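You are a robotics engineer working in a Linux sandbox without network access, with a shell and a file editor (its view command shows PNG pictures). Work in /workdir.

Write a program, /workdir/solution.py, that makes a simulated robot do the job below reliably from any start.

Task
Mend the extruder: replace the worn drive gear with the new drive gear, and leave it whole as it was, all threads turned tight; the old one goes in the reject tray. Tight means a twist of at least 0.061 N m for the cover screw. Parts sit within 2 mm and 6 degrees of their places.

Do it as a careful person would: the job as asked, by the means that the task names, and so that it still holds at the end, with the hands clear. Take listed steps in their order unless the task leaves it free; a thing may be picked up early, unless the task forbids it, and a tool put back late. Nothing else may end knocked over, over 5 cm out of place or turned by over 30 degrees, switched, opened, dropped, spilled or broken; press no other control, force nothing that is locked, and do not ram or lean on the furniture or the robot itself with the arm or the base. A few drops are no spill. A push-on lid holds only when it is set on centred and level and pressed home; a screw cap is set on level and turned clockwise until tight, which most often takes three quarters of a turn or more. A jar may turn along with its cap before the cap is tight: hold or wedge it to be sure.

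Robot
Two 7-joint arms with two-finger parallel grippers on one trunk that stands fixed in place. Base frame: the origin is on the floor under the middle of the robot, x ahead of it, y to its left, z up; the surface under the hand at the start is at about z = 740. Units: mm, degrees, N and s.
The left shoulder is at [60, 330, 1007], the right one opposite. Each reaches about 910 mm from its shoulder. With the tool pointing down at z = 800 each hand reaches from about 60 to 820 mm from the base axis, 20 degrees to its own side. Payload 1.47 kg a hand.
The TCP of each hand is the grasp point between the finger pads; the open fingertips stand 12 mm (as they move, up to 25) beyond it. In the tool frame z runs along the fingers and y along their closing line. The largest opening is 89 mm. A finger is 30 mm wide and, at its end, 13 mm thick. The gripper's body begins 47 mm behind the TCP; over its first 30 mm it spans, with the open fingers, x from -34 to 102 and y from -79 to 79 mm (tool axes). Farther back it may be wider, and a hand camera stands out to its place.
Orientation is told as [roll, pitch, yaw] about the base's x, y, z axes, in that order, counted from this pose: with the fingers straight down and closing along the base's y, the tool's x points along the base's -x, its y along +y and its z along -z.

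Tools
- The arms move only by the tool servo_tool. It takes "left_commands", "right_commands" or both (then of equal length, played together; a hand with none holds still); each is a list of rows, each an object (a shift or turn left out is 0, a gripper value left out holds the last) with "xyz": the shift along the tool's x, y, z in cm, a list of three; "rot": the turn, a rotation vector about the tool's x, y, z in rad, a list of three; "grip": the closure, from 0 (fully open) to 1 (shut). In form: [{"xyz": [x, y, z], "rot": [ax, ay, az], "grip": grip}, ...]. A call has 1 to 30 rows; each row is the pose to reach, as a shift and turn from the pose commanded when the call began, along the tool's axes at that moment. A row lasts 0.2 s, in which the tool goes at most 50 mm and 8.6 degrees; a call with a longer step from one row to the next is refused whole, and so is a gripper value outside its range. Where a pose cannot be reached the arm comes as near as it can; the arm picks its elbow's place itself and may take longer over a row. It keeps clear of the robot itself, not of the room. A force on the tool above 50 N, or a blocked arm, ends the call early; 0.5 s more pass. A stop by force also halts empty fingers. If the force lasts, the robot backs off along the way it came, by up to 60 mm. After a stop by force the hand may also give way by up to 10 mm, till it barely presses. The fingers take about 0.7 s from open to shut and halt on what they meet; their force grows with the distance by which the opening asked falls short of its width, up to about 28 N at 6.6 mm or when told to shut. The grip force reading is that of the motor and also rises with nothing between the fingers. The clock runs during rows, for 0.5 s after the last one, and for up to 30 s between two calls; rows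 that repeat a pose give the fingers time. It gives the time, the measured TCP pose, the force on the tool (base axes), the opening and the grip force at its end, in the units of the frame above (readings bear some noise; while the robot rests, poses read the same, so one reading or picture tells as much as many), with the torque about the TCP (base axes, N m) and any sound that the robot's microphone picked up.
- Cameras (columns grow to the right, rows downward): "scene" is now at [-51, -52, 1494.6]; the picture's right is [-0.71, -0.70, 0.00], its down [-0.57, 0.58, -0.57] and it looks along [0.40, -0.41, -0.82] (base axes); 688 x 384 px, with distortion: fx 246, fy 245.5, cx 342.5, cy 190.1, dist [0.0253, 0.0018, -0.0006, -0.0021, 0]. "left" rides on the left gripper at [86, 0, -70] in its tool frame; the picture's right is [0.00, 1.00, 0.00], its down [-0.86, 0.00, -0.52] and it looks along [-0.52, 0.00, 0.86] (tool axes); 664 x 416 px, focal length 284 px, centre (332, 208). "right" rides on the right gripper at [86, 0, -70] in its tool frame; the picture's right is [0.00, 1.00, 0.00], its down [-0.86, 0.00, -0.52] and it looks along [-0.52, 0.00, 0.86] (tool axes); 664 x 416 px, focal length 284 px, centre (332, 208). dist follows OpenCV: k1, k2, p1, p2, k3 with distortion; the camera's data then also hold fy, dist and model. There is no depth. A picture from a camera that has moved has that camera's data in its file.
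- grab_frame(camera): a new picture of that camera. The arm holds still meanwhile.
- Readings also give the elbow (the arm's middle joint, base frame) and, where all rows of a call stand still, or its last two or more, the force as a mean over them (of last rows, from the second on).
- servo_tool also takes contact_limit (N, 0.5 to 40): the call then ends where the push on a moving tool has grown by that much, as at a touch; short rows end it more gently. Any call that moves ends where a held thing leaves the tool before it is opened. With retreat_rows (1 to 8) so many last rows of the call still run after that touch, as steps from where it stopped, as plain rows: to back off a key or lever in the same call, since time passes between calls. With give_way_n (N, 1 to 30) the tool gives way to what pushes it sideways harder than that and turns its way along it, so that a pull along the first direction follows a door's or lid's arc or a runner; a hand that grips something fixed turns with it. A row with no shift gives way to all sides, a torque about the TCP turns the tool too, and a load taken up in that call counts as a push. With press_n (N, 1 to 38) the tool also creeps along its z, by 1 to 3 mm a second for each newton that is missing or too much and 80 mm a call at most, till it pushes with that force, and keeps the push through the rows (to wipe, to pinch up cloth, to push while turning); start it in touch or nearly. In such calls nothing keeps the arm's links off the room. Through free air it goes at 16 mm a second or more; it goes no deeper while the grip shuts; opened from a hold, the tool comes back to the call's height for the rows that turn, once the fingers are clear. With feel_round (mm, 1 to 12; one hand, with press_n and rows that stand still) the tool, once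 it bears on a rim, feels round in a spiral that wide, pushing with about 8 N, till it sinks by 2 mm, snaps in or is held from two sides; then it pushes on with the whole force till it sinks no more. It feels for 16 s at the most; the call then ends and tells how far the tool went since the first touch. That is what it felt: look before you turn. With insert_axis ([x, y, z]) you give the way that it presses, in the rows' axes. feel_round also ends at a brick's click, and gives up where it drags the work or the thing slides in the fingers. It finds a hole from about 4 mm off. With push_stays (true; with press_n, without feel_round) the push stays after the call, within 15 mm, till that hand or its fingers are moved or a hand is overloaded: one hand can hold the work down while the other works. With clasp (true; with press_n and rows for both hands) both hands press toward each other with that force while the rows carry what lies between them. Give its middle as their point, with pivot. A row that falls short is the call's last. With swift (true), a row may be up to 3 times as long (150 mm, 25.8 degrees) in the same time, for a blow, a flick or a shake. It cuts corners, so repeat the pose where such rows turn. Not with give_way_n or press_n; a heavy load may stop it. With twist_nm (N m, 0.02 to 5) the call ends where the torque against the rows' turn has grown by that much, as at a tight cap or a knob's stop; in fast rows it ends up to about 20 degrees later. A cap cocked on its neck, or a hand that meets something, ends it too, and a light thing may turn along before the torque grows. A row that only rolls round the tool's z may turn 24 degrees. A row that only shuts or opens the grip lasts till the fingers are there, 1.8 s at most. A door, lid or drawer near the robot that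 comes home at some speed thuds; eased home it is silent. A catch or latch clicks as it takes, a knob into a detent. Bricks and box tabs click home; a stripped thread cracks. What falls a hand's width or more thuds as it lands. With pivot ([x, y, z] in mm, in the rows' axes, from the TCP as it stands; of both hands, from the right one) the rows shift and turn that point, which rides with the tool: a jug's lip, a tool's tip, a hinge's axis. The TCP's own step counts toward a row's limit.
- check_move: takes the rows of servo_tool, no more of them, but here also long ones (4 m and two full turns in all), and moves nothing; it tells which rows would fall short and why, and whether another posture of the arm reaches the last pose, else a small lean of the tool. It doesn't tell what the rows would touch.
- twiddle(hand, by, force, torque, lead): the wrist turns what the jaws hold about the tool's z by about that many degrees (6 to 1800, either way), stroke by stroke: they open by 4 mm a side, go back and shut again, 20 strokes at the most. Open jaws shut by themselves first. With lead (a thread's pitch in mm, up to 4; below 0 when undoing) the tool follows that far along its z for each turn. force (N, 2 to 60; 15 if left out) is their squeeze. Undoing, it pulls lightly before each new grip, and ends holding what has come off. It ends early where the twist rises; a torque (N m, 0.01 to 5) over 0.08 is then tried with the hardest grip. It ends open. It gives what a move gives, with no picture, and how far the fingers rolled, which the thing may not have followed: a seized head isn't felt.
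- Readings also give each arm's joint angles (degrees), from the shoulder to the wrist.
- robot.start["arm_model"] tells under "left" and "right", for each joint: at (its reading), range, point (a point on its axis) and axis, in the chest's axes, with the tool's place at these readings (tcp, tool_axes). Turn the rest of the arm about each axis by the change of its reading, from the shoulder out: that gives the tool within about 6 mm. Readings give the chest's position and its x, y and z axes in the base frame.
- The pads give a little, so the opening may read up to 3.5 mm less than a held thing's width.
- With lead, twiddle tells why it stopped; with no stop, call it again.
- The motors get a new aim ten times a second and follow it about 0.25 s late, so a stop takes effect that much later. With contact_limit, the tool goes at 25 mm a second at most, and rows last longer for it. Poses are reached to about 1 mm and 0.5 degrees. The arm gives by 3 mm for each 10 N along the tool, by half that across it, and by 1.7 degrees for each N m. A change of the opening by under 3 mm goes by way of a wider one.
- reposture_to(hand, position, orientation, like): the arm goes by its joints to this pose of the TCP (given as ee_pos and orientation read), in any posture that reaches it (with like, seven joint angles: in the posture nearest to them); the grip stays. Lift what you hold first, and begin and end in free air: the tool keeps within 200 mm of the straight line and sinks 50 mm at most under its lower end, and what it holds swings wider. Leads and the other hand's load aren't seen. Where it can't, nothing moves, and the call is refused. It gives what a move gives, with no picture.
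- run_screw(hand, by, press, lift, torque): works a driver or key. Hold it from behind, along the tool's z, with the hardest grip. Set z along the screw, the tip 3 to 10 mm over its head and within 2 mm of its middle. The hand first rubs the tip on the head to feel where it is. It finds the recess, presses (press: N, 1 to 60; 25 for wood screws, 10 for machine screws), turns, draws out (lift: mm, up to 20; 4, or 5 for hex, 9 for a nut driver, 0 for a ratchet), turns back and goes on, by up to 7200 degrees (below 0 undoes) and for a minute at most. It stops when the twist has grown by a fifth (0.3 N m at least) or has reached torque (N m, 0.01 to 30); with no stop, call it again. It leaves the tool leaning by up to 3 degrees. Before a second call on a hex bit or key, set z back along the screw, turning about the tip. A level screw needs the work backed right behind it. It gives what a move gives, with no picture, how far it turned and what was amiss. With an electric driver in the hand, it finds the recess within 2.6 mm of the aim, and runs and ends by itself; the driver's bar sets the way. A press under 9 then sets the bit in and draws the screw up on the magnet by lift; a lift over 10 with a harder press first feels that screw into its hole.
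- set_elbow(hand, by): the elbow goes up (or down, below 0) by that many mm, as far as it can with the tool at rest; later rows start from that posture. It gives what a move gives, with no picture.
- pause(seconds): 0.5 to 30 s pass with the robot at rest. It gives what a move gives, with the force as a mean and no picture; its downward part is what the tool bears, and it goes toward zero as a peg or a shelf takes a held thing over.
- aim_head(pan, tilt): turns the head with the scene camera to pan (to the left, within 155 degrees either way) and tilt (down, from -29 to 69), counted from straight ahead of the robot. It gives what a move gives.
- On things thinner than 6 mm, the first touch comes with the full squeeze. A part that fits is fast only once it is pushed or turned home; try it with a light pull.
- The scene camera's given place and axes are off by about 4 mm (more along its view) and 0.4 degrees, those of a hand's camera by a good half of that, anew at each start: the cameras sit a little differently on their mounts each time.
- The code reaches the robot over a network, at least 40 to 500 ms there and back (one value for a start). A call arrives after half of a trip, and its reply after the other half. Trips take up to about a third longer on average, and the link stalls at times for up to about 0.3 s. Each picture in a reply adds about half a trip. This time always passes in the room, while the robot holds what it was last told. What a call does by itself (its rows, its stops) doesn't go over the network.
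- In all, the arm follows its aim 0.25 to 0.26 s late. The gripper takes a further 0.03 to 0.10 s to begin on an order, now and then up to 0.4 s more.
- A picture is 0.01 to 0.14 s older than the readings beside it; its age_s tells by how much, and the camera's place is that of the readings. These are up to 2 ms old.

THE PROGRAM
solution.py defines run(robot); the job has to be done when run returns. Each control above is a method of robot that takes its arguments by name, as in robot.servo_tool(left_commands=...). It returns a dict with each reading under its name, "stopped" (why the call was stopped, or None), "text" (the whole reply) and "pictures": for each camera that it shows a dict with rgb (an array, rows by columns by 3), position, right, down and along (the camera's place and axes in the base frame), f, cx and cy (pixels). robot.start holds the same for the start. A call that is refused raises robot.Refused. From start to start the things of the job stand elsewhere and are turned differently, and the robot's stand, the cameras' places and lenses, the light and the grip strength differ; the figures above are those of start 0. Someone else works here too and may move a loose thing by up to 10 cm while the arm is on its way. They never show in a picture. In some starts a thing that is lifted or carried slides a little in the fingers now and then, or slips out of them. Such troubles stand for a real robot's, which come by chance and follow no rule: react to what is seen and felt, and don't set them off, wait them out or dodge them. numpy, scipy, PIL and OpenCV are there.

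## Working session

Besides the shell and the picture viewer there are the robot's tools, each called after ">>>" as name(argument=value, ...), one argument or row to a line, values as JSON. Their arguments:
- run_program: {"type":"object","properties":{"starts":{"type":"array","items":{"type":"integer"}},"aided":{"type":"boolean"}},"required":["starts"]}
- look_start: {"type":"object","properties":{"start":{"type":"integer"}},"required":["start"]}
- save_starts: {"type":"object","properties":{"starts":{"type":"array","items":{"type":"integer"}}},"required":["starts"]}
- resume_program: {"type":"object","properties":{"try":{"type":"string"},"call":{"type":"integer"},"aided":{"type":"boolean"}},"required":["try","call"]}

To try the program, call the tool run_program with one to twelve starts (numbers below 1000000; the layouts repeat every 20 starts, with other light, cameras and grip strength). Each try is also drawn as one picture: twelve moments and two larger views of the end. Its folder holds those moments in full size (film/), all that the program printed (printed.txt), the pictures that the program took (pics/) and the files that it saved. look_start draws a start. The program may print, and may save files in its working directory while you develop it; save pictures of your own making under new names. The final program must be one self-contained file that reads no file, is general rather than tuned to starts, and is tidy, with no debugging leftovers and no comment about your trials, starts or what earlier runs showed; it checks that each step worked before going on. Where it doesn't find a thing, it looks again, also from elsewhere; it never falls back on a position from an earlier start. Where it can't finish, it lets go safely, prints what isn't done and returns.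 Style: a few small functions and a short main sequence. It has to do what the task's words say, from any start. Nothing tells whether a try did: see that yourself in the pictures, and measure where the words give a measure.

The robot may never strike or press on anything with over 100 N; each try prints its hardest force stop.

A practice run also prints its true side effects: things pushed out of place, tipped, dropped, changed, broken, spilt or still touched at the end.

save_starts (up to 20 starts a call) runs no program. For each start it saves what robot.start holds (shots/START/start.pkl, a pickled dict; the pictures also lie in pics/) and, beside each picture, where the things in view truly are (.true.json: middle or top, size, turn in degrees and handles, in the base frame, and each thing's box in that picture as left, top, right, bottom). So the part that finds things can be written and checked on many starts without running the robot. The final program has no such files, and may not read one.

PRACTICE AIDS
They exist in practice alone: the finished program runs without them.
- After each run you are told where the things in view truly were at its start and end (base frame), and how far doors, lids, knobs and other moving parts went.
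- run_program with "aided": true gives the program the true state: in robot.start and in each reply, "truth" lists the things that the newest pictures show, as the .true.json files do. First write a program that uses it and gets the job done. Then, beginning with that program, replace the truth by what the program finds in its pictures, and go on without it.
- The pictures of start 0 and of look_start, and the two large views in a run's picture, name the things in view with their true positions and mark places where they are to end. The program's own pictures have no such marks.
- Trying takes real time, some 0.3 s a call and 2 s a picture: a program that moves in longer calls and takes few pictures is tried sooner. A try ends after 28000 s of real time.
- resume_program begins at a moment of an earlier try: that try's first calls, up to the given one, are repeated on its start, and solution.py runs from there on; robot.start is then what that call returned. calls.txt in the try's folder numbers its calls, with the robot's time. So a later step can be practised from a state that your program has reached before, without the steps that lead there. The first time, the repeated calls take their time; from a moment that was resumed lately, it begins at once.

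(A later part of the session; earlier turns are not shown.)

```bash
cd /workdir && ls && wc -l src/*.py && cat mk.sh && cat src/a_base.py
```

```text
H.py
L
__pycache__
col.py
dv.py
ed.py
emu.py
fault.py
fit0.py
gba.pkl
gba.py
geo.py
lib0.py
mk.sh
mont.py
o.png
offplan.py
old
pics
runs
shots
solution.py
src
start0
sub.py
t1.py
t2.py
t3.py
t4.py
t5.py
tab.py
u1.py
u2.py
u3.py
u4.py
u5.py
u6.py
u7.py
u8.py
u9.py
v
v1.py
v2.py
v3.py
v4.py
v5.py
v6.py
  212 src/a_base.py
  258 src/b_vision.py
  175 src/c_arm.py
  208 src/d_bench.py
  543 src/e_job.py
   79 src/z_dev.py
 1475 total
#!/bin/sh
cd /workdir; cat src/a_base.py src/b_vision.py src/c_arm.py src/d_bench.py src/e_job.py > solution.py
[ "$1" = final ] || cat src/z_dev.py $2 >> solution.py
python -m py_compile solution.py && wc -l solution.py
"""Swap the extruder's worn drive gear for the new one.

Places of things and poses of hands are 4 x 4 frames in the base frame. A hand's heading points
to the camera's side of the gripper, and its fingers lean towards it. Units: mm, degrees, N.
"""
import contextlib
import itertools

import cv2
import numpy as np
from numpy.linalg import inv, norm
from scipy.optimize import minimize
from scipy.spatial.transform import Rotation


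class Snag(Exception):
    """A step has not gone as planned."""


# ------------------------------------------------------------------ frames

def wrap(angle):
    return (angle + 180.0) % 360.0 - 180.0


def bearing(vector):
    return np.degrees(np.arctan2(vector[1], vector[0]))


def frame(x=0.0, y=0.0, z=0.0, yaw=0.0):
    c, s = np.cos(np.radians(yaw)), np.sin(np.radians(yaw))
    return np.array([[c, -s, 0, x], [s, c, 0, y], [0, 0, 1, z], [0, 0, 0, 1.0]])


def hand(x=0.0, y=0.0, z=0.0, heading=0.0, lean=0.0):
    c, s = np.cos(np.radians(lean)), np.sin(np.radians(lean))
    return frame(x, y, z, heading) @ [[c, 0, s, 0], [0, -1, 0, 0], [s, 0, -c, 0], [0, 0, 0, 1]]


def tipped(by, height):
    """A turn about the y axis at the given height."""
    return frame(z=height) @ nudge(np.array([0, 0, 0, 0, by, 0]))


def nudge(change):
    """The frame of a shift and a rotation vector."""
    result = frame(*change[:3])
    result[:3, :3] = cv2.Rodrigues(np.radians(change[3:]).astype(float))[0]
    return result


def rotation_of(axes):
    return np.degrees(cv2.Rodrigues(axes[:3, :3].copy())[0][:, 0])


def between(start, goal, share):
    way = inv(start) @ goal
    return start @ nudge(np.r_[way[:3, 3], rotation_of(way)] * share)


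def carry(place, points):
    return np.asarray(points, float) @ place[:3, :3].T + place[:3, 3]


def raised(pose, by):
    return frame(z=by) @ pose


def apart(one, other):
    return norm(one[:3, 3] - other[:3, 3])


def at_height(pose, z):
    return raised(pose, z - pose[2, 3])


def line(start, goal, step=40.0):
    """Poses from the start (left out) to the goal, in even steps."""
    count = int(max(apart(start, goal) / step, norm(rotation_of(inv(start) @ goal)) / 7.5)) + 1
    return [between(start, goal, k / count) for k in range(1, count + 1)]


# ------------------------------------------------------------------ shapes

UNSEEN, TAN, GREY, RED, ORANGE, BRASS, BLUE, DULL = range(8)
PASSES_FOR = np.eye(8, dtype=bool)
PASSES_FOR[[TAN, GREY], DULL] = True


def outline(box, round_, spacing):
    """Points round a box or the cylinder in it, seen from above, with their outward normals."""
    middle, half = (box[1:4:2] + box[0:4:2]) / 2, (box[1:4:2] - box[0:4:2]) / 2
    if round_:
        angles = np.linspace(0, 2 * np.pi, max(8, int(2 * np.pi * half[0] / spacing)), endpoint=False)
        normals = np.c_[np.cos(angles), np.sin(angles)]
        return middle + half * normals, normals
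    points, normals = [], []
    for normal in np.array([[1, 0], [0, 1], [-1, 0], [0, -1]]):
        along = half * np.abs(normal[::-1])
        ticks = np.linspace(-1, 1, 3 + int(2 * along.sum() / spacing))[1:-1]
        points.append(middle + half * normal + ticks[:, None] * along)
        normals.append(np.tile(normal, (len(ticks), 1)))
    return np.vstack(points), np.vstack(normals)


def lifted(points, z):
    return np.c_[points, np.broadcast_to(z, len(points))]


class Part:
    """An upright box (x0, x1, y0, y1, z0, z1) of one colour, or the cylinder that fills it.

    `rims` are the heights of its sharp outlines; a part without a colour is a hole or a marking.
    """

    def __init__(self, box, colour=None, rims=(), round_=False):
        self.box, self.colour, self.rims, self.round = np.array(box, float), colour, rims, round_

    def skin(self, spacing):
        """Points on the top and the sides, kept off the edges; on a cylinder they lie a little inside."""
        inner = self.box + np.array([1, -1] * 3) * np.repeat(np.minimum(np.diff(self.box)[::2] / 4, 3), 2)
        ticks = [np.linspace(a, b, 2 + int((b - a) / spacing)) for a, b in inner.reshape(3, 2)]
        ring = outline(inner if self.round else self.box, self.round, spacing)[0]
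        top = ring if self.round else np.array(list(itertools.product(*ticks[:2])))
        return np.vstack([lifted(top, self.box[5])] + [lifted(ring, z) for z in ticks[2]])

    def hides(self, points, eye, margin):
        """Which of the points lie behind the part, grown by the margin, as seen from the eye."""
        box, way = self.box + np.outer(margin, [-1, 1] * 3), eye - points + 1e-9
        ends = np.sort([(box[:, 0::2] - points) / way, (box[:, 1::2] - points) / way], axis=0)
        enter, leave = np.maximum(ends[0].max(1), 0), ends[1].min(1)
        if self.round:
            off = points[:, :2] - (box[:, 0:4:2] + box[:, 1:4:2]) / 2
            nearest = np.clip(-(off * way[:, :2]).sum(1) / (way[:, :2] ** 2).sum(1), enter, leave)
            return (enter < leave) & (norm(off + nearest[:, None] * way[:, :2], axis=1) < (box[:, 1] - box[:, 0]) / 2)
        return enter < leave


def box_points(boxes, spacing):
    """Points on the faces of boxes."""
    points = []
    for box in np.array(boxes, float):
        grid = np.array(list(itertools.product(*[np.linspace(a, b, 2 + int((b - a) / spacing)) for a, b in box.reshape(3, 2)])))
        points.append(grid[np.any((grid == box[0::2]) | (grid == box[1::2]), axis=1)])
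    return np.vstack(points)


def disc(x, y, radius, z0, z1, colour=None, rims=()):
    return Part((x - radius, x + radius, y - radius, y + radius, z0, z1), colour, rims, round_=True)


class Model:
    """How a thing looks: spots of known colour on it and round its foot, and points on its edges.

    `mark` tells the patch that gives it away: its colour, its height, its least and greatest area.
    `turn` is the angle after which it looks the same again; `slack` tells how it is free to shift and turn.
    """

    def __init__(self, parts, spacing, mark=None, ground=TAN, turn=360, slack=(3, 3, 0, 0, 0, 3)):
        self.parts, self.spacing, self.mark, self.turn, self.slack = parts, spacing, mark, turn, slack
        self.solids = [part for part in parts if part.colour]
        foot = parts[0].box + np.array([-1, 1, -1, 1, 0, 0]) * spacing * 0.7
        groups = [(part.skin(spacing * (0.7 if part.colour == RED else 1)), part.colour) for part in self.solids]
        groups += [(lifted(outline(foot, parts[0].round, spacing)[0], foot[4]), ground)] if ground else []
        self.spots = np.vstack([points for points, _ in groups])
        self.colours = np.concatenate([np.full(len(points), colour) for points, colour in groups])
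        rims = [(*outline(part.box, part.round, 1.5 if part.round else 2.5), z) for part in parts for z in part.rims]
        self.rims = np.vstack([lifted(points, z) for points, _, z in rims])
        self.normals = np.vstack([lifted(normals, 0) for _, normals, _ in rims])
        self.edges = self.rims - 0.15 * self.normals - [0, 0, 0.65]  # bevelled edges show a little inside and below

    def visible(self, points, eye):
        hidden = np.zeros(len(points), bool)
        for part in self.solids:
            depth = np.minimum(points - part.box[0::2], part.box[1::2] - points).min(1)
            hidden |= part.hides(points, eye, np.where(depth > -0.6, -0.05, 0.8)) & ((depth < 1) | (not part.round))
        return ~hidden

    def distance(self, points):
        boxes = np.array([part.box for part in self.solids])
        gaps = np.maximum(boxes[:, 0::2] - points[:, None], points[:, None] - boxes[:, 1::2])
        return np.sqrt((np.maximum(gaps, 0) ** 2).sum(2).min())


def cover_parts(z):
    holes = [disc(x, 21, 2.4, z, z + 9, rims=[z + 9]) for x in (-14.3, 14.3)]
    return [Part((-21, 21, -26, 29, z, z + 9), GREY, [z, z + 9])] + holes


def gear_model(colour, band=(), slack=(3, 3, 0, 0, 0, 0)):
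    parts = [disc(0, 0, 8, 0, 15, colour, [0, *band, 15]), disc(0, 0, 2.6, 0, 15, rims=[0, 15])]
    return Model(parts, 3.5, (colour, 12, 30, 700), None, 0, slack)


BODY = [Part((-59.6, 59.6, -49.6, 49.5, 0, 12), GREY, [12]),
        Part((-26, 26, -21, 21, 12, 52), GREY),
        Part((-21, 21, -26, 29, 52, 56), RED),
        Part((-21, 21, 13, 29, 56, 72), RED, [72]),
        Part((-21, 38, -26, -18.2, 56, 71.6), RED, [71.6])]
SCREW_HEAD = disc(0, 21, 4.25, 81, 86, GREY, [86])
CLOSED = Model(BODY + cover_parts(72) + [SCREW_HEAD], 11, (RED, 62, 60, 4000))
OPENED = Model(BODY + [disc(0, 21, 2.6, 56, 72, rims=[72])], 11, (RED, 62, 60, 5000))
COVER = Model(cover_parts(0), 6)
NEW_GEAR, WORN_GEAR = gear_model(BRASS), gear_model(DULL)
STRAY_GEARS = {"new gear": gear_model(BRASS, (), (2, 2, 2, 5, 5, 0)), "worn gear": gear_model(DULL, (5, 11.3), (2, 2, 2, 5, 5, 0))}
TRAY = Model([Part((-45, 45, -35, 35, 0, 22), ORANGE, [22])], 9, (ORANGE, 15, 1200, 12000), turn=180)
DRIVER = Model([disc(0, 0, 11, 0, 52, GREY), disc(0, 0, 12, 52, 120, BLUE, [120])], 8, (BLUE, 100, 100, 3000), turn=0)
BARE = Model([Part((-55, 55, -45, 45, -1, 0), TAN, [0])], 2.5, ground=None)
BOARD_HALF = np.array([160, 350])
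BOARD = Model([Part((-160, 160, -350, 350, -8, 0), TAN, [0])], 30, ground=GREY, turn=180)
POST, LEAFLET = [disc(28, -110, 15, 0, 20, GREY, [20])], [Part((185 + 0.35 * z, 500, -600, 600, z, z + 66), GREY) for z in (0, 66, 132, 198)]
FIXTURES = Model(POST + LEAFLET, 200)
```

```bash
cd /workdir && cat src/b_vision.py
```

```text
# ------------------------------------------------------------------ seeing

def tip_reach(opening):
    """How far the fingertips stand beyond the TCP."""
    return np.interp(opening, [0, 8, 18, 27, 40, 53, 71, 89], [24.3, 24.9, 25.3, 25.1, 24.2, 22.2, 18.6, 12.3])


def finger_boxes(opening):
    half, tip = opening / 2, tip_reach(opening)
    one = [(-9, 9, half, half + 7, tip - 20, tip), (-15, 15, half, half + 13, tip - 60, tip - 18),
           (-18, 18, half + 3, half + 26, tip - 75, tip - 45)]
    return np.array(one + [(x0, x1, -y1, -y0, z0, z1) for x0, x1, y0, y1, z0, z1 in one])


CAMERA = np.array([[0, -0.8557, -0.5175, 85.7], [1, 0, 0, 0], [0, -0.5175, 0.8557, -70], [0, 0, 0, 1]])


def board_grid(spacing, inset):
    ticks = [np.arange(inset - half, half - inset, spacing) for half in BOARD_HALF]
    return np.stack(np.meshgrid(*ticks, 0), -1).reshape(-1, 3)


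class View:
    """A hand camera's picture, its pixels sorted by colour; the board serves as the colour standard."""

    def __init__(self, picture, mount, opening, board, inset=15):
        self.image = picture["rgb"].astype(np.float32)
        self.focal, self.centre = picture["f"], np.array([picture["cx"], picture["cy"]])
        self.given = np.eye(4)
        self.given[:3] = np.array([picture[key] for key in ("right", "down", "along", "position")]).T
        self.camera = self.given @ mount
        self.free = np.pad(np.ones(np.array(self.image.shape[:2]) - 6, np.uint8), 3)
        self.colours = self.free
        self.blank(self.given @ inv(CAMERA), finger_boxes(opening))
        self.sort_colours(board, inset)

    def blank(self, place, boxes):
        """Leave out what lies behind these boxes."""
        for box in boxes:
            corners = self.project(carry(place, box_points([box + [-1, 1, -1, 1, -1, 1]], 1000)))
            cv2.fillConvexPoly(self.free, cv2.convexHull(corners.round().astype(np.int32)), 0)
        self.colours = self.colours * self.free

    def project(self, points, camera=None):
        local = carry(inv(self.camera if camera is None else camera), points)
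        return self.centre + self.focal * local[..., :2] / np.maximum(local[..., 2:], 1)

    def pick(self, layer, pixels):
        pixels = np.clip(pixels + 0.5, 0, np.array(layer.shape[1::-1]) - 1).astype(int)
        return layer[pixels[..., 1], pixels[..., 0]]

    def sample(self, layer, points):
        return self.pick(layer, self.project(points))

    def cast(self, pixel, z):
        """The point at a given height that a pixel shows, and the size of the pixel there."""
        ray = self.camera[:3, :3] @ np.r_[(pixel - self.centre) / self.focal, 1]
        depth = (z - self.camera[2, 3]) / min(ray[2], -0.01)
        return self.camera[:3, 3] + depth * ray, depth / self.focal

    def sort_colours(self, board, inset):
        red, green, blue = np.log(cv2.GaussianBlur(self.image, (0, 0), 0.7) + 8).transpose(2, 0, 1)
        tones = np.dstack([red - green, green - blue, (red + green + blue) / 3])
        grid = carry(board, board_grid(4, inset))
        samples = self.sample(tones, grid)[self.sample(self.free, grid) > 0]
        redder, yellower, lighter = (tones - np.median(samples if len(samples) else tones.reshape(-1, 3), 0)).transpose(2, 0, 1)
        rules = {RED: (redder > 0.3) & (yellower < 0.15 * redder),
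                 BRASS: (yellower > np.where(lighter > 0.45, -0.03, 0.14)) & (yellower > 1.7 * redder),
                 ORANGE: redder > 0.2,
                 BLUE: (redder < -0.35) & (yellower < -0.35),
                 TAN: (redder + yellower > -0.11) & (lighter < 0.45)}
        self.colours = self.free * np.select(list(rules.values()), list(rules), GREY).astype(np.uint8)
        self.tones = tones
        self.smooth = cv2.dilate(np.abs(lighter - cv2.GaussianBlur(lighter, (0, 0), 2.5)), np.ones((5, 5))) < 0.06

    def thin(self):
        """Keep no more than is needed to tell where the board is bare."""
        self.image = self.tones = None

    def patches(self, colour, level, height):
        """Each patch of a colour as the place of a thing that shows it at that height, and its area."""
        _, _, stats, middles = cv2.connectedComponentsWithStats((self.colours == colour).astype(np.uint8))
        for pixels, middle in zip(stats[1:, cv2.CC_STAT_AREA], middles[1:]):
            point, size = self.cast(middle, level + height)
            yield frame(*point[:2], level), pixels * size ** 2

    def bare(self, points):
        """Whether there is nothing but the smooth board at these points."""
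        return np.mean(self.sample(self.colours, points) == TAN) > 0.998 and self.sample(self.smooth, points).all()

    def specks(self):
        """The pixels round which there is something small to be seen."""
        mask = cv2.erode(self.free, np.ones((13, 13)))
        found = cv2.goodFeaturesToTrack(self.tones[..., 2].copy(), 120, 0.001, 8, mask=mask, blockSize=15)
        return [] if found is None else found[:, 0]

    def shades(self, place, points):
        """The brightness on a sheet of points, as a picture."""
        pixels = self.project(carry(place, points)).astype(np.float32)
        return cv2.remap(self.tones, pixels, None, cv2.INTER_LINEAR)[..., 2].copy()

    def usable(self, model, place):
        eye = carry(inv(place), self.camera[:3, 3])
        return model.visible(model.rims, eye) & (self.sample(self.free, carry(place, model.edges)) > 0)

    def trace(self, model, place, chosen):
        """The chosen points of the model's edges as pixels, and the directions along and across the edges."""
        points = model.edges[chosen]
        pixels = self.project(carry(place, points))
        along = self.project(carry(place, points + 0.1 * np.cross(model.normals[chosen], [0, 0, 1]))) - pixels
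        along /= norm(along, axis=1, keepdims=True)
        return pixels, along, along[:, ::-1] * [-1, 1]

    def find_edges(self, model, place, reach):
        """Points on the model's edges, where the picture has them, and the edges' normals there."""
        usable = self.usable(model, place)
        points, (pixels, along, across) = model.edges[usable], self.trace(model, place, usable)
        if not len(points):
            return points, pixels, across
        ticks = np.arange(-reach - 1, reach + 1.01, 0.25)
        rungs = [pixels[:, None] + ticks[:, None] * across[:, None] + k * along[:, None] for k in (-0.8, 0, 0.8)]
        profile = sum(cv2.remap(self.image, rung.astype(np.float32), None, cv2.INTER_CUBIC) for rung in rungs) / 3
        slope, ticks = norm(profile[:, 4:] - profile[:, :-4], axis=2), ticks[3:-3]
        before, here, after = slope[:, :-2], slope[:, 1:-1], slope[:, 2:]
        strength = ((here > before) & (here >= after)) * here * np.exp(-0.5 * (ticks / reach) ** 2)
        offsets = ticks + 0.125 * (before - after) / np.minimum(before - 2 * here + after, -1e-6)
        offset, found = offsets[np.arange(len(points)), strength.argmax(1)], strength.max(1) > 5
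        return points[found], (pixels + offset[:, None] * across)[found], across[found]


def likeness(views, model, place, shifts=np.zeros((1, 3))):
    """How well the colours bear out the thing at this place, at most 1; one figure for each shift of it."""
    right, seen, expected = 0, 0, 0
    for view in views:
        visible = model.visible(model.spots, carry(inv(place), view.camera[:3, 3]))
        wanted = model.colours[visible]
        groups = (wanted[:, None] == np.unique(model.colours)).astype(np.float32)
        found = view.sample(view.colours, carry(place, model.spots[visible]) + shifts[:, None])
        right, seen = right + PASSES_FOR[found, wanted] @ groups, seen + (found != UNSEEN) @ groups
        expected = expected + groups.sum(0) / len(views)
    return np.prod((right + 0.1) / np.maximum(seen + 0.1, 0.35 * expected), axis=1) ** (1 / len(expected))


def sharpness(views, model, place, shifts=np.zeros((1, 3))):
    """How clearly the pictures show the thing's edges at this place, at most 1; one figure for each shift of it."""
    marks = []
    for view in views:
        visible = model.visible(model.rims, carry(inv(place), view.camera[:3, 3]))
        pixels = view.project(carry(place, model.edges[visible]) + shifts[:, None])
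        along, across = (norm(view.pick(view.tones, pixels + 1.4 * way) - view.pick(view.tones, pixels - 1.4 * way), axis=2)
                         for way in view.trace(model, place, visible)[1:])
        free = view.pick(view.free, pixels)
        marks.append((free * across / (across + along + 0.04)).sum(1) / np.maximum(free.sum(1), 0.7 * visible.sum() + 1))
    return np.mean(marks, axis=0)


def grid(reach, step):
    ticks = np.arange(-(reach // step), reach // step + 1) * step
    return np.stack(np.meshgrid(ticks, ticks, 0), -1).reshape(-1, 3)


def recognise(views, model, guesses, admit):
    """Out of rough guesses of a place, the admitted one that edges and colours bear out best, made exact, and its mark."""
    shifts, rough, exact = grid(7.5, 1.5), [], []
    for place in guesses:
        if likeness(views, model, place, shifts[::7]).max() > 0.4:
            marks = sharpness(views, model, place, shifts) * likeness(views, model, place, shifts)
            rough.append((frame(*shifts[marks.argmax()]) @ place, marks.max()))
    for place in itertools.islice(filter(admit, (place for place, _ in sorted(rough, key=lambda match: -match[1]))), 20):
        place, _, support = fit(views, model, [place] * len(views), model.slack)
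        exact += [(place, support * (sharpness(views, model, place) * likeness(views, model, place))[0])] * admit(place)
    return max(exact, key=lambda match: match[1], default=(None, 0.0))


def sheet(x0, x1, y0, y1, z):
    return np.stack(np.meshgrid(np.arange(x0, x1, 1.25), np.arange(y0, y1, 1.25), z), -1)[:, :, 0]


LETTERED = sheet(-19, 19, -24, 6, 9)


def find_cover(views, lettering, arounds):
    """The place of the cover, however it leans, by its lettering, and its mark. Searches level with each given place."""
    def scores(place, points=LETTERED):
        return np.mean([cv2.matchTemplate(view.shades(place, points), lettering, cv2.TM_CCOEFF_NORMED) for view in views], axis=0)

    area, weights, rough, exact = sheet(-150, 150, -150, 150, 9), np.repeat([1, 3], 3), [], []
    for place in (around @ frame(yaw=yaw) for around in arounds for yaw in range(0, 360, 10)):
        _, score, _, (column, row) = cv2.minMaxLoc(scores(place, area))
        rough.append((place @ frame(*(area[row, column] - LETTERED[0, 0])), score))
    best, _ = max(rough, key=lambda match: match[1])
    for place in (best, best @ frame(1, -22, 0, 180)):
        found = minimize(lambda change: -scores(place @ nudge(change * weights))[0, 0], np.zeros(6), method="Powell", tol=0.002)
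        place, _, support = fit(views, COVER, [place @ nudge(found.x * weights)] * len(views), (2, 2, 2, 4, 4, 2))
        exact.append((place, -found.fun * np.sqrt(support) * (found.fun < -0.7)))
    return max(exact, key=lambda match: match[1])


def search(views, model, around, reach, step, turn):
    """The best match on a level grid of places round a given one, and its likeness."""
    shifts = grid(reach, step)
    turn_step = np.degrees(step / model.parts[0].box[1:4:2].max()) * 1.3
    count = int(min(turn, model.turn / 2) / turn_step + 0.5)
    places = [around @ frame(yaw=k * turn_step) for k in range(-count, count + 1)]
    scores = np.array([likeness(views, model, place, shifts) for place in places])
    turns, moves = np.nonzero(scores >= scores.max() - 1e-6)
    return frame(*shifts[moves].mean(0)) @ places[turns[len(turns) // 2]], scores.max()


def hunt(views, model, board, margin=15):
    """The best match of the thing anywhere on the board, and its likeness."""
    colour, height, least, most = model.mark
    seeds = [place for view in views for place, area in view.patches(colour, board[2, 3], height)
             if least < area < most and np.all(np.abs(carry(inv(board), place[:3, 3])[:2]) < BOARD_HALF + margin)]
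    seeds = [seed for k, seed in enumerate(seeds) if all(apart(seed, other) > model.spacing for other in seeds[:k])]
    matches = [search(views, model, seed, 4 * model.spacing, model.spacing, 180) for seed in seeds]
    matches = [search(views, model, place, model.spacing, model.spacing / 4, 12) for place, _ in matches]
    return max(matches, key=lambda match: match[1], default=(None, 0.0))


def fit(views, model, guesses, slack, mount_slack=np.zeros(6)):
    """Lay the model's edges on those in the pictures, within the slack of each shift and turn.

    Takes a guess of the place for each picture. Returns the place, the correction of the camera's
    mount, and the share of the edges that the worst picture bears out.
    """
    slack, cameras = np.r_[slack, mount_slack], [view.camera for view in views]
    loose, change, first = np.diag(slack)[slack > 0], np.zeros(np.count_nonzero(slack)), guesses[0]

    def solution(change):
        return first @ nudge((change @ loose)[:6]), nudge((change @ loose)[6:])

    def misfits(change):
        place, mount = solution(change)
        return [((view.project(carry(place, points), camera @ mount) - pixels) * across).sum(1)
                for view, camera, (points, pixels, across) in zip(views, cameras, edges)]

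    for reach in (3, 3, 2, 2, 1.5):
        edges = [view.find_edges(model, guess, reach) for view, guess in zip(views, guesses)]
        for tolerance in (4 * reach, reach, reach / 4, reach / 4):
            misfit = np.concatenate(misfits(change))
            slopes = np.array([np.concatenate(misfits(change + 0.01 * unit)) - misfit for unit in np.eye(len(change))]) / 0.01
            weighted = slopes / (1 + (misfit / tolerance) ** 2)
            change -= np.linalg.solve(weighted @ slopes.T + np.eye(len(change)), weighted @ misfit + change)
        place, mount = solution(change)
        guesses = [camera @ inv(camera @ mount) @ place for camera in cameras]
    return place, mount, min(np.sum(np.abs(part) < 0.8) / max(view.usable(model, guess).sum(), 15)
                             for view, guess, part in zip(views, guesses, misfits(change)))


def pinpoint(view, model, around):
    """The exact place of a thing that is about at a given one, and whether the picture bears it out."""
    rough, _ = search([view], model, around, 12, min(3, model.spacing / 3), 6)
    guesses = [around, rough] + [frame(x, y) @ rough for x, y in itertools.product((-1.5, 1.5), repeat=2)]
    place, _, support = max((fit([view], model, [guess], model.slack) for guess in guesses), key=lambda result: result[2])
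    return place, support > (0.25 if model.turn else 0.65) and likeness([view], model, place)[0] > 0.72
```

```bash
cd /workdir && cat src/c_arm.py src/d_bench.py
```

```text
# ------------------------------------------------------------------ the arms

HOVER = 1085.0
HAND_BODY = [(-36, 36, -62, 62, -150, -47), (36, 104, -28, 28, -110, -47), (-48, 48, -48, 48, -260, -150)]


def hand_points(opening):
    half, tip = opening / 2, tip_reach(opening)
    fingers = [(-15, 15, -half - 13, half + 13, tip - 45, tip), (-18, 18, -half - 35, half + 35, -77, tip - 45)]
    return np.vstack([box_points(fingers, 10), box_points(HAND_BODY, 24)])


class Arm:
    """One arm with its newest readings, in the frame of its camera's data."""

    def __init__(self, robot, side, rest):
        self.robot, self.side, self.rest = robot, side, rest
        self.model = {key: np.array(value, float) for key, value in robot.start["arm_model"][side].items()}
        self.chest = frame(*robot.start["chest position"])
        self.shoulder = carry(self.chest, self.model["point"][0])
        self.mount, self.calibrated, self.offsets = np.eye(4), False, [np.zeros(3)]
        self.reply, self.sounds = None, ""
        self.note(robot.start)

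    def note(self, reply):
        self.sounds += (reply is not self.reply and reply.get("heard")) or ""
        self.reply, self.opening = reply, reply[self.side + "_width"]
        self.joints = np.array(reply[self.side + "_joint angles"], float)
        self.pose = frame(*(reply[self.side + "_ee_pos"] + np.mean(self.offsets[-6:], axis=0)))
        self.pose[:3, :3] = Rotation.from_euler("xyz", reply[self.side + "_orientation"], degrees=True).as_matrix() * [-1, 1, -1]
        self.aim, self.force = self.pose, reply[self.side + "_contact_force"]
        return reply["stopped"]

    def picture(self):
        picture = self.robot.grab_frame(camera=self.side)["pictures"][self.side]
        self.offsets.append(picture["position"] - self.pose[:3, :3] @ CAMERA[:3, 3] - self.reply[self.side + "_ee_pos"])
        slack = inv(self.pose) @ self.aim
        self.note(self.reply)
        self.aim = self.pose @ slack
        return picture

    def call(self, control, **arguments):
        """Work a control of the robot. Returns why the arm was stopped, or None."""
        try:
            return self.note(getattr(self.robot, control)(**arguments))
        except self.robot.Refused as refusal:
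            raise Snag(f"the {self.side} arm has refused: {refusal}") from refusal

    def servo(self, rows, **options):
        return self.call("servo_tool", **{self.side + "_commands": rows}, **options)

    def glide(self, goal, step, **options):
        """Go along a straight line. Returns why the arm was stopped, or None."""
        path = line(self.aim, goal, step)
        while path:
            part, path = path[:22], path[22:]
            shifts = [inv(self.aim) @ pose for pose in part + part[-1:] * (0 if path else 2)]
            stopped = self.servo([{"xyz": (shift[:3, 3] / 10).tolist(), "rot": np.radians(rotation_of(shift)).tolist()}
                                  for shift in shifts], **options)
            if stopped or apart(self.pose, part[-1]) > 6 + step / 2:
                return stopped or "it fell short"
            self.aim = between(part[-1], self.pose, 0.35)
        return None

    def move(self, goal, step=40.0):
        stopped = self.glide(goal, step)
        if stopped:
            raise Snag(f"the {self.side} arm was stopped: {stopped}")

    def settle(self, goal):
        for _ in range(4):
            self.move(goal, step=10)
            if apart(self.pose, goal) < 0.7:
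                break

    def feel(self, goal, force=3.0, step=2.0):
        """Go slowly towards the goal, until something is met. Returns how far above the goal that was."""
        return self.pose[2, 3] - goal[2, 3] if self.glide(goal, step, contact_limit=force) else 0.0

    def press(self, force, **options):
        return self.servo([{}] * 6, press_n=force, insert_axis=(-self.pose[2, :3]).tolist(), **options)

    def open(self, opening):
        if abs(opening - self.opening) > 1 or opening == 0:
            slack = inv(self.pose) @ self.aim
            self.servo([{"grip": float(1 - opening / 89)}])
            self.aim = self.pose @ slack

    def shut(self):
        self.open(0)

    def twiddle(self, **options):
        return self.call("twiddle", hand=self.side, force=15, **options)

    def azimuth(self, place):
        return bearing(place[:3, 3] - self.shoulder)

    def hover(self, pose):
        """The pose, drawn up and towards the shoulder to where the arm may swing freely."""
        out = (carry(pose, [0, 0, -247]) - self.shoulder)[:2]
        return at_height(frame(*(out * min(0, 500 / norm(out) - 1))) @ pose, HOVER)

    def rise(self, height):
        if self.pose[2, 3] < height - 3:
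            self.move(at_height(self.aim, height))

    def swing(self, pose, joints):
        """Go to a pose by way of the hovering height, taking on the given posture there."""
        if self.pose[2, 3] < HOVER - 30:
            self.move(self.hover(self.aim))
        self.reposture(self.hover(pose), joints)
        if apart(self.hover(pose), pose) > 1:
            self.move(pose)

    def straighten(self):
        """Hover with the elbow upright."""
        self.swing(self.hover(self.aim), next(self.postures(self.aim)))

    def reposture(self, pose, joints, splits=2):
        """Go to a pose by the joints; where the robot finds no way, go by the posture halfway there."""
        angles = Rotation.from_matrix(pose[:3, :3] * [-1, 1, -1]).as_euler("xyz", degrees=True)
        try:
            self.call("reposture_to", hand=self.side, position=pose[:3, 3].tolist(), orientation=angles.tolist(),
                      like=joints.tolist())
        except Snag:
            if not splits:
                raise
            halfway = (self.joints + joints) / 2
            self.reposture(self.hover(self.links(halfway)[0]), halfway, splits - 1)
            self.reposture(pose, joints, splits - 1)
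        if apart(self.pose, pose) > 15:
            raise Snag(f"the {self.side} arm was stopped: {self.reply['stopped']}")

    def links(self, joints):
        """The tool's frame, and the axis of each joint and a point on it."""
        turn, shift, axes, points = np.eye(3), self.chest[:3, 3], [], []
        for point, axis, angle in zip(self.model["point"], self.model["axis"], np.radians(joints - self.model["at"])):
            axes.append(turn @ axis)
            points.append(turn @ point + shift)
            turn = turn @ cv2.Rodrigues(axis * angle)[0]
            shift = points[-1] - turn @ point
        tool = frame(*(turn @ self.model["tcp"] + shift))
        tool[:3, :3] = turn @ self.model["tool_axes"].T
        return tool, np.array(axes), np.array(points)

    def bones(self, joints):
        """Points along the forearm and the hand."""
        tool, _, points = self.links(joints)
        return np.vstack([np.linspace(points[3], points[4], 4), np.linspace(points[6], tool[:3, 3], 3)])

    def rehearse(self, joints, route):
        """Follow a route in thought, with the least motion of the joints.

        Yields the joint angles and how easy the posture is (1 easy, below 0 impossible).
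        """
        for start, goal in zip([self.links(joints)[0]] + route, route):
            for pose in line(start, goal) + [goal]:
                tool, axes, points = self.links(joints)
                rates = np.vstack([np.cross(axes, tool[:3, 3] - points).T / 300, axes.T])
                error = np.r_[(pose - tool)[:3, 3] / 300, np.radians(rotation_of(pose @ inv(tool)))]
                joints = joints + np.degrees(rates.T @ np.linalg.solve(rates @ rates.T + 1e-4 * np.eye(6), error))
                room = min((joints - self.model["range"][:, 0]).min(), (self.model["range"][:, 1] - joints).min())
                agility = np.sqrt(abs(np.linalg.eigvalsh(rates @ rates.T)[0]))
                yield joints, min((room - 4) / 16, (agility - 0.1) / 0.1, (points[3, 2] - 1080) / 50)

    def postures(self, pose):
        """Joint angles for the hovering pose over a pose, with the elbow swung more and more to a side."""
        azimuth = self.azimuth(pose)
        mirror, roll = self.model["axis"][0, 2], wrap(azimuth - bearing(pose[:, 1]) - 90)
        for swivel in (0, 25, -25, 50, -50):
            for turn in [roll] + [roll - 360 * np.sign(roll)] * int(abs(roll) > 150):
                upright = np.array([mirror * azimuth - swivel, 5, swivel, 95, 0, 90, mirror * turn])
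                yield list(self.rehearse(upright, [self.hover(pose)]))[-1][0]


# ------------------------------------------------------------------ the workbench

OVER = 160.0
KIT = ["extruder", "tray", "driver", "new gear"]
LOOKOUTS = [("left", 380, 230), ("right", 380, -170), ("right", 430, 20), ("right", 300, -260), ("left", 300, 300)]


class Bench:
    """The two arms, and what is known of the things in front of them.

    Things are known by name: `places` has those that stand by themselves, `mounted` those that sit on
    the extruder, and `lost` those that have to be looked for. The working arm may have a part in a
    `hold`; `grip` is then the measured pose of the hand on that part.
    """

    def __init__(self, robot):
        self.arms = {"right": Arm(robot, "right", hand(330, -480, HOVER, -30)),
                     "left": Arm(robot, "left", hand(330, 320, HOVER, -10))}
        self.arm, self.hold, self.grip, self.lettering = self.arms["right"], None, None, None
        self.board = frame(470, -30, 748)
        self.models = {"extruder": CLOSED, "tray": TRAY, "new gear": NEW_GEAR, "driver": DRIVER}
        self.places, self.mounted, self.lost = {}, {"screw", "cover", "worn gear"}, set(self.models)
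        self.models |= {"cover": COVER, "worn gear": WORN_GEAR}
        self.views, self.bumps, self.dice, self.retrying = [], [], np.random.default_rng(0), False

    @property
    def level(self):
        return self.board[2, 3]

    @property
    def holding(self):
        return self.hold is not None and abs(self.arm.opening - self.hold.width) < 2.5

    def over(self, pose):
        return at_height(pose, self.level + OVER)

    def other(self, arm):
        return next(other for other in self.arms.values() if other is not arm)

    def look(self):
        for view in self.views[:-3]:
            view.thin()
        self.views.append(View(self.arm.picture(), self.arm.mount, self.arm.opening, self.board))
        return self.views[-1]

    def record(self, name, place=None, mounted=False, lost=False):
        """Note where a part is now; without a place, it is in the hand or on the extruder."""
        self.places.pop(name, None)
        if place is not None:
            self.places[name] = place
        self.mounted = self.mounted | {name} if mounted else self.mounted - {name}
        self.lost = self.lost | {name} if lost else self.lost - {name}
        self.models["extruder"] = CLOSED if "cover" in self.mounted else OPENED

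    # -------------------------------------------------------------- planning

    def clearance(self, pose, points, ignore=()):
        points = carry(pose, points)
        things = [(FIXTURES, self.board)] + [(self.models[name], place) for name, place in self.places.items()
                                            if name not in ignore and apart(place, pose) < 330]
        return min(model.distance(carry(inv(place), points)) for model, place in things)

    def haul(self, start, goal, points, floor=0, ignore=()):
        """The lowest clear way from one pose to another, not under the floor; None if there is none."""
        poses, heights = [start] + line(start, goal, 25), [self.level + z for z in (66, 96, 134, 175) if z > floor]
        lowest = [next((z for z in heights if self.clearance(at_height(pose, z), points, ignore) > 11), None) for pose in poses]
        if None in lowest:
            return None
        route = []
        for z, legs in itertools.groupby(range(len(poses) - 1), lambda k: max(lowest[k:k + 2])):
            legs = list(legs)
            route += [at_height(poses[legs[0]], z), at_height(poses[legs[-1] + 1], z)]
        return route

    def ease(self, arm, joints, route, partner, enough=-np.inf):
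        """How well a posture suits a route, at most 1; it keeps off the other arm and the left wall."""
        wall = max(385, self.board[1, 3] + BOARD_HALF[1] + 65)

        def room(joints, wall):
            bones = arm.bones(joints)
            return min((wall - bones[:, 1].max()) / 10, (norm(bones[:, None] - partner, axis=2).min() - 170) / 40)

        way_in = np.linspace(arm.joints, joints, 7)[1:]
        ease = min(1, *[room(step, max(wall, arm.bones(arm.joints)[:, 1].max() + 6)) for step in way_in])
        for step, posture in arm.rehearse(joints, route):
            ease = min(ease, posture, room(step, wall))
            if ease <= enough:
                break
        return ease

    def easiest(self, choices, resting=True):
        """The easiest out of (arm, plan, route) choices, the earlier preferred, with the posture to begin in."""
        best, most = None, 0.0
        for arm, plan, route in choices:
            other = self.other(arm)
            partner = other.bones(next(other.postures(other.rest)) if resting else other.joints)
            for joints in arm.postures(route[0]):
                ease = self.ease(arm, joints, route, partner, most + 0.05)
                if ease > most + 0.05:
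                    best, most = (arm, plan, route, joints), ease
                if most > 0.9:
                    return best
        if best is None:
            raise Snag("no arm has a clear way there")
        return best

    def visit(self, arm, poses):
        """Send one arm to the easiest of these poses."""
        arm.rise(self.level + OVER)
        _, pose, _, joints = self.easiest(((arm, pose, [pose]) for pose in poses), resting=False)
        self.arm = arm
        arm.swing(pose, joints)

    def stow(self, arm):
        if apart(arm.pose, arm.rest) > 15:
            self.visit(arm, [arm.rest])

    def begin(self, plans, route_of):
        """Pick an arm and a plan, and bring the open hand to the start of the plan's route."""
        if self.retrying:
            plans = [plans[k] for k in self.dice.permutation(len(plans))]
        routes = ((arm, plan, route_of(arm, plan)) for arm in (self.arm, self.other(self.arm)) for plan in plans)
        arm, plan, route, joints = self.easiest(choice for choice in routes if choice[2])
        self.stow(self.other(arm))
        self.arm = arm
        arm.rise(self.level + OVER)
        arm.open(89)
        if not arm.calibrated:
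            self.calibrate(arm)
            return self.begin(plans, route_of)
        arm.swing(route[0], joints)
        return plan

    # -------------------------------------------------------------- finding things

    def lookouts(self):
        """Pictures of the board from one lookout after the other."""
        for side, x, y in LOOKOUTS:
            arm = self.arms[side]
            if self.views:
                self.stow(self.other(arm))
            self.visit(arm, [hand(x, y, HOVER, heading, 31) for heading in (0, -20, 20)])
            arm.open(89)
            yield arm.picture(), arm.mount, arm.opening

    def survey(self):
        """Find the board, and those of the things that stand on it from the start which are lost."""
        pictures, names = [], [name for name in KIT if name in self.lost]
        self.arms["left"].straighten()
        for picture in self.lookouts():
            pictures.append(picture)
            if len(pictures) < 2:
                continue
            views = [View(*picture, self.board, inset=70) for picture in pictures]
            board, _ = search(views, BOARD, self.board, 270, 30, 15)
            board, score = search(views, BOARD, board, 30, 6, 4)
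            if score > 0.75:
                self.board, self.views = board, [View(*picture, board) for picture in pictures]
                if all([self.spot(self.views, name) for name in names]):
                    return
        for name in self.lost & {"extruder", "tray"}:
            raise Snag(f"the {name} is not to be seen")

    def spot(self, views, name):
        """Look for a thing all over the board. Returns whether it is there."""
        place, score = hunt(views, self.models[name], self.board)
        if score > 0.5:
            self.places[name] = place
            self.lost.discard(name)
        return score > 0.5

    def track(self, name, view=None):
        """Measure a thing anew from where the hand is. Returns how far it was from where it was expected."""
        view, model, before = view or self.look(), self.models[name], self.places[name]
        place, seen = pinpoint(view, model, before)
        if not seen and name in KIT and self.spot([view], name):
            place, seen = pinpoint(view, model, self.places[name])
        if not seen:
            self.lost.add(name)
            raise Snag(f"the {name} is not where it was")
        self.places[name] = place
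        turned = np.radians(norm(rotation_of(inv(before) @ place))) if model.turn else 0
        return apart(before, place) + model.parts[0].box[1] * turned

    def calibrate(self, arm):
        """Learn how the camera sits on the hand, from the extruder as seen from four sides."""
        model, views, guesses = self.models["extruder"], [], []
        for side, lean in ((0, 0), (-90, 40), (90, 40), (155, 0)):
            middle = self.places["extruder"][:3, 3]
            azimuth = arm.azimuth(self.places["extruder"])
            self.visit(arm, [self.over(frame(*middle, azimuth) @ hand(-back, 0, 0, heading, lean * share))
                             for share in (1, 0.7, 0.3) for back in (0, 60) for heading in (side, side * 0.75)])
            views.append(self.look())
            if self.track("extruder", views[-1]) > 22 and guesses:
                raise Snag("the extruder has been moved")
            guesses.append(fit(views[-1:], model, [self.places["extruder"]], (3, 3, 3, 0, 0, 3))[0])
        place, mount, support = fit(views, model, guesses, (3, 3, 3, 0, 0, 3), (3, 3, 3, 0.3, 0.3, 0.3))
        if support < 0.5:
            raise Snag("the pictures of the extruder disagree")
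        arm.mount, arm.calibrated = arm.mount @ mount, True
        if self.lettering is None:
            self.lettering = np.mean([view.shades(view.camera @ inv(view.camera @ mount) @ raised(place, 72), LETTERED)
                                      for view in views], axis=0)
        rise = place[2, 3] - self.level
        self.board = raised(self.board, rise)
        self.places = {name: raised(other, rise) for name, other in self.places.items()} | {"extruder": place}
```

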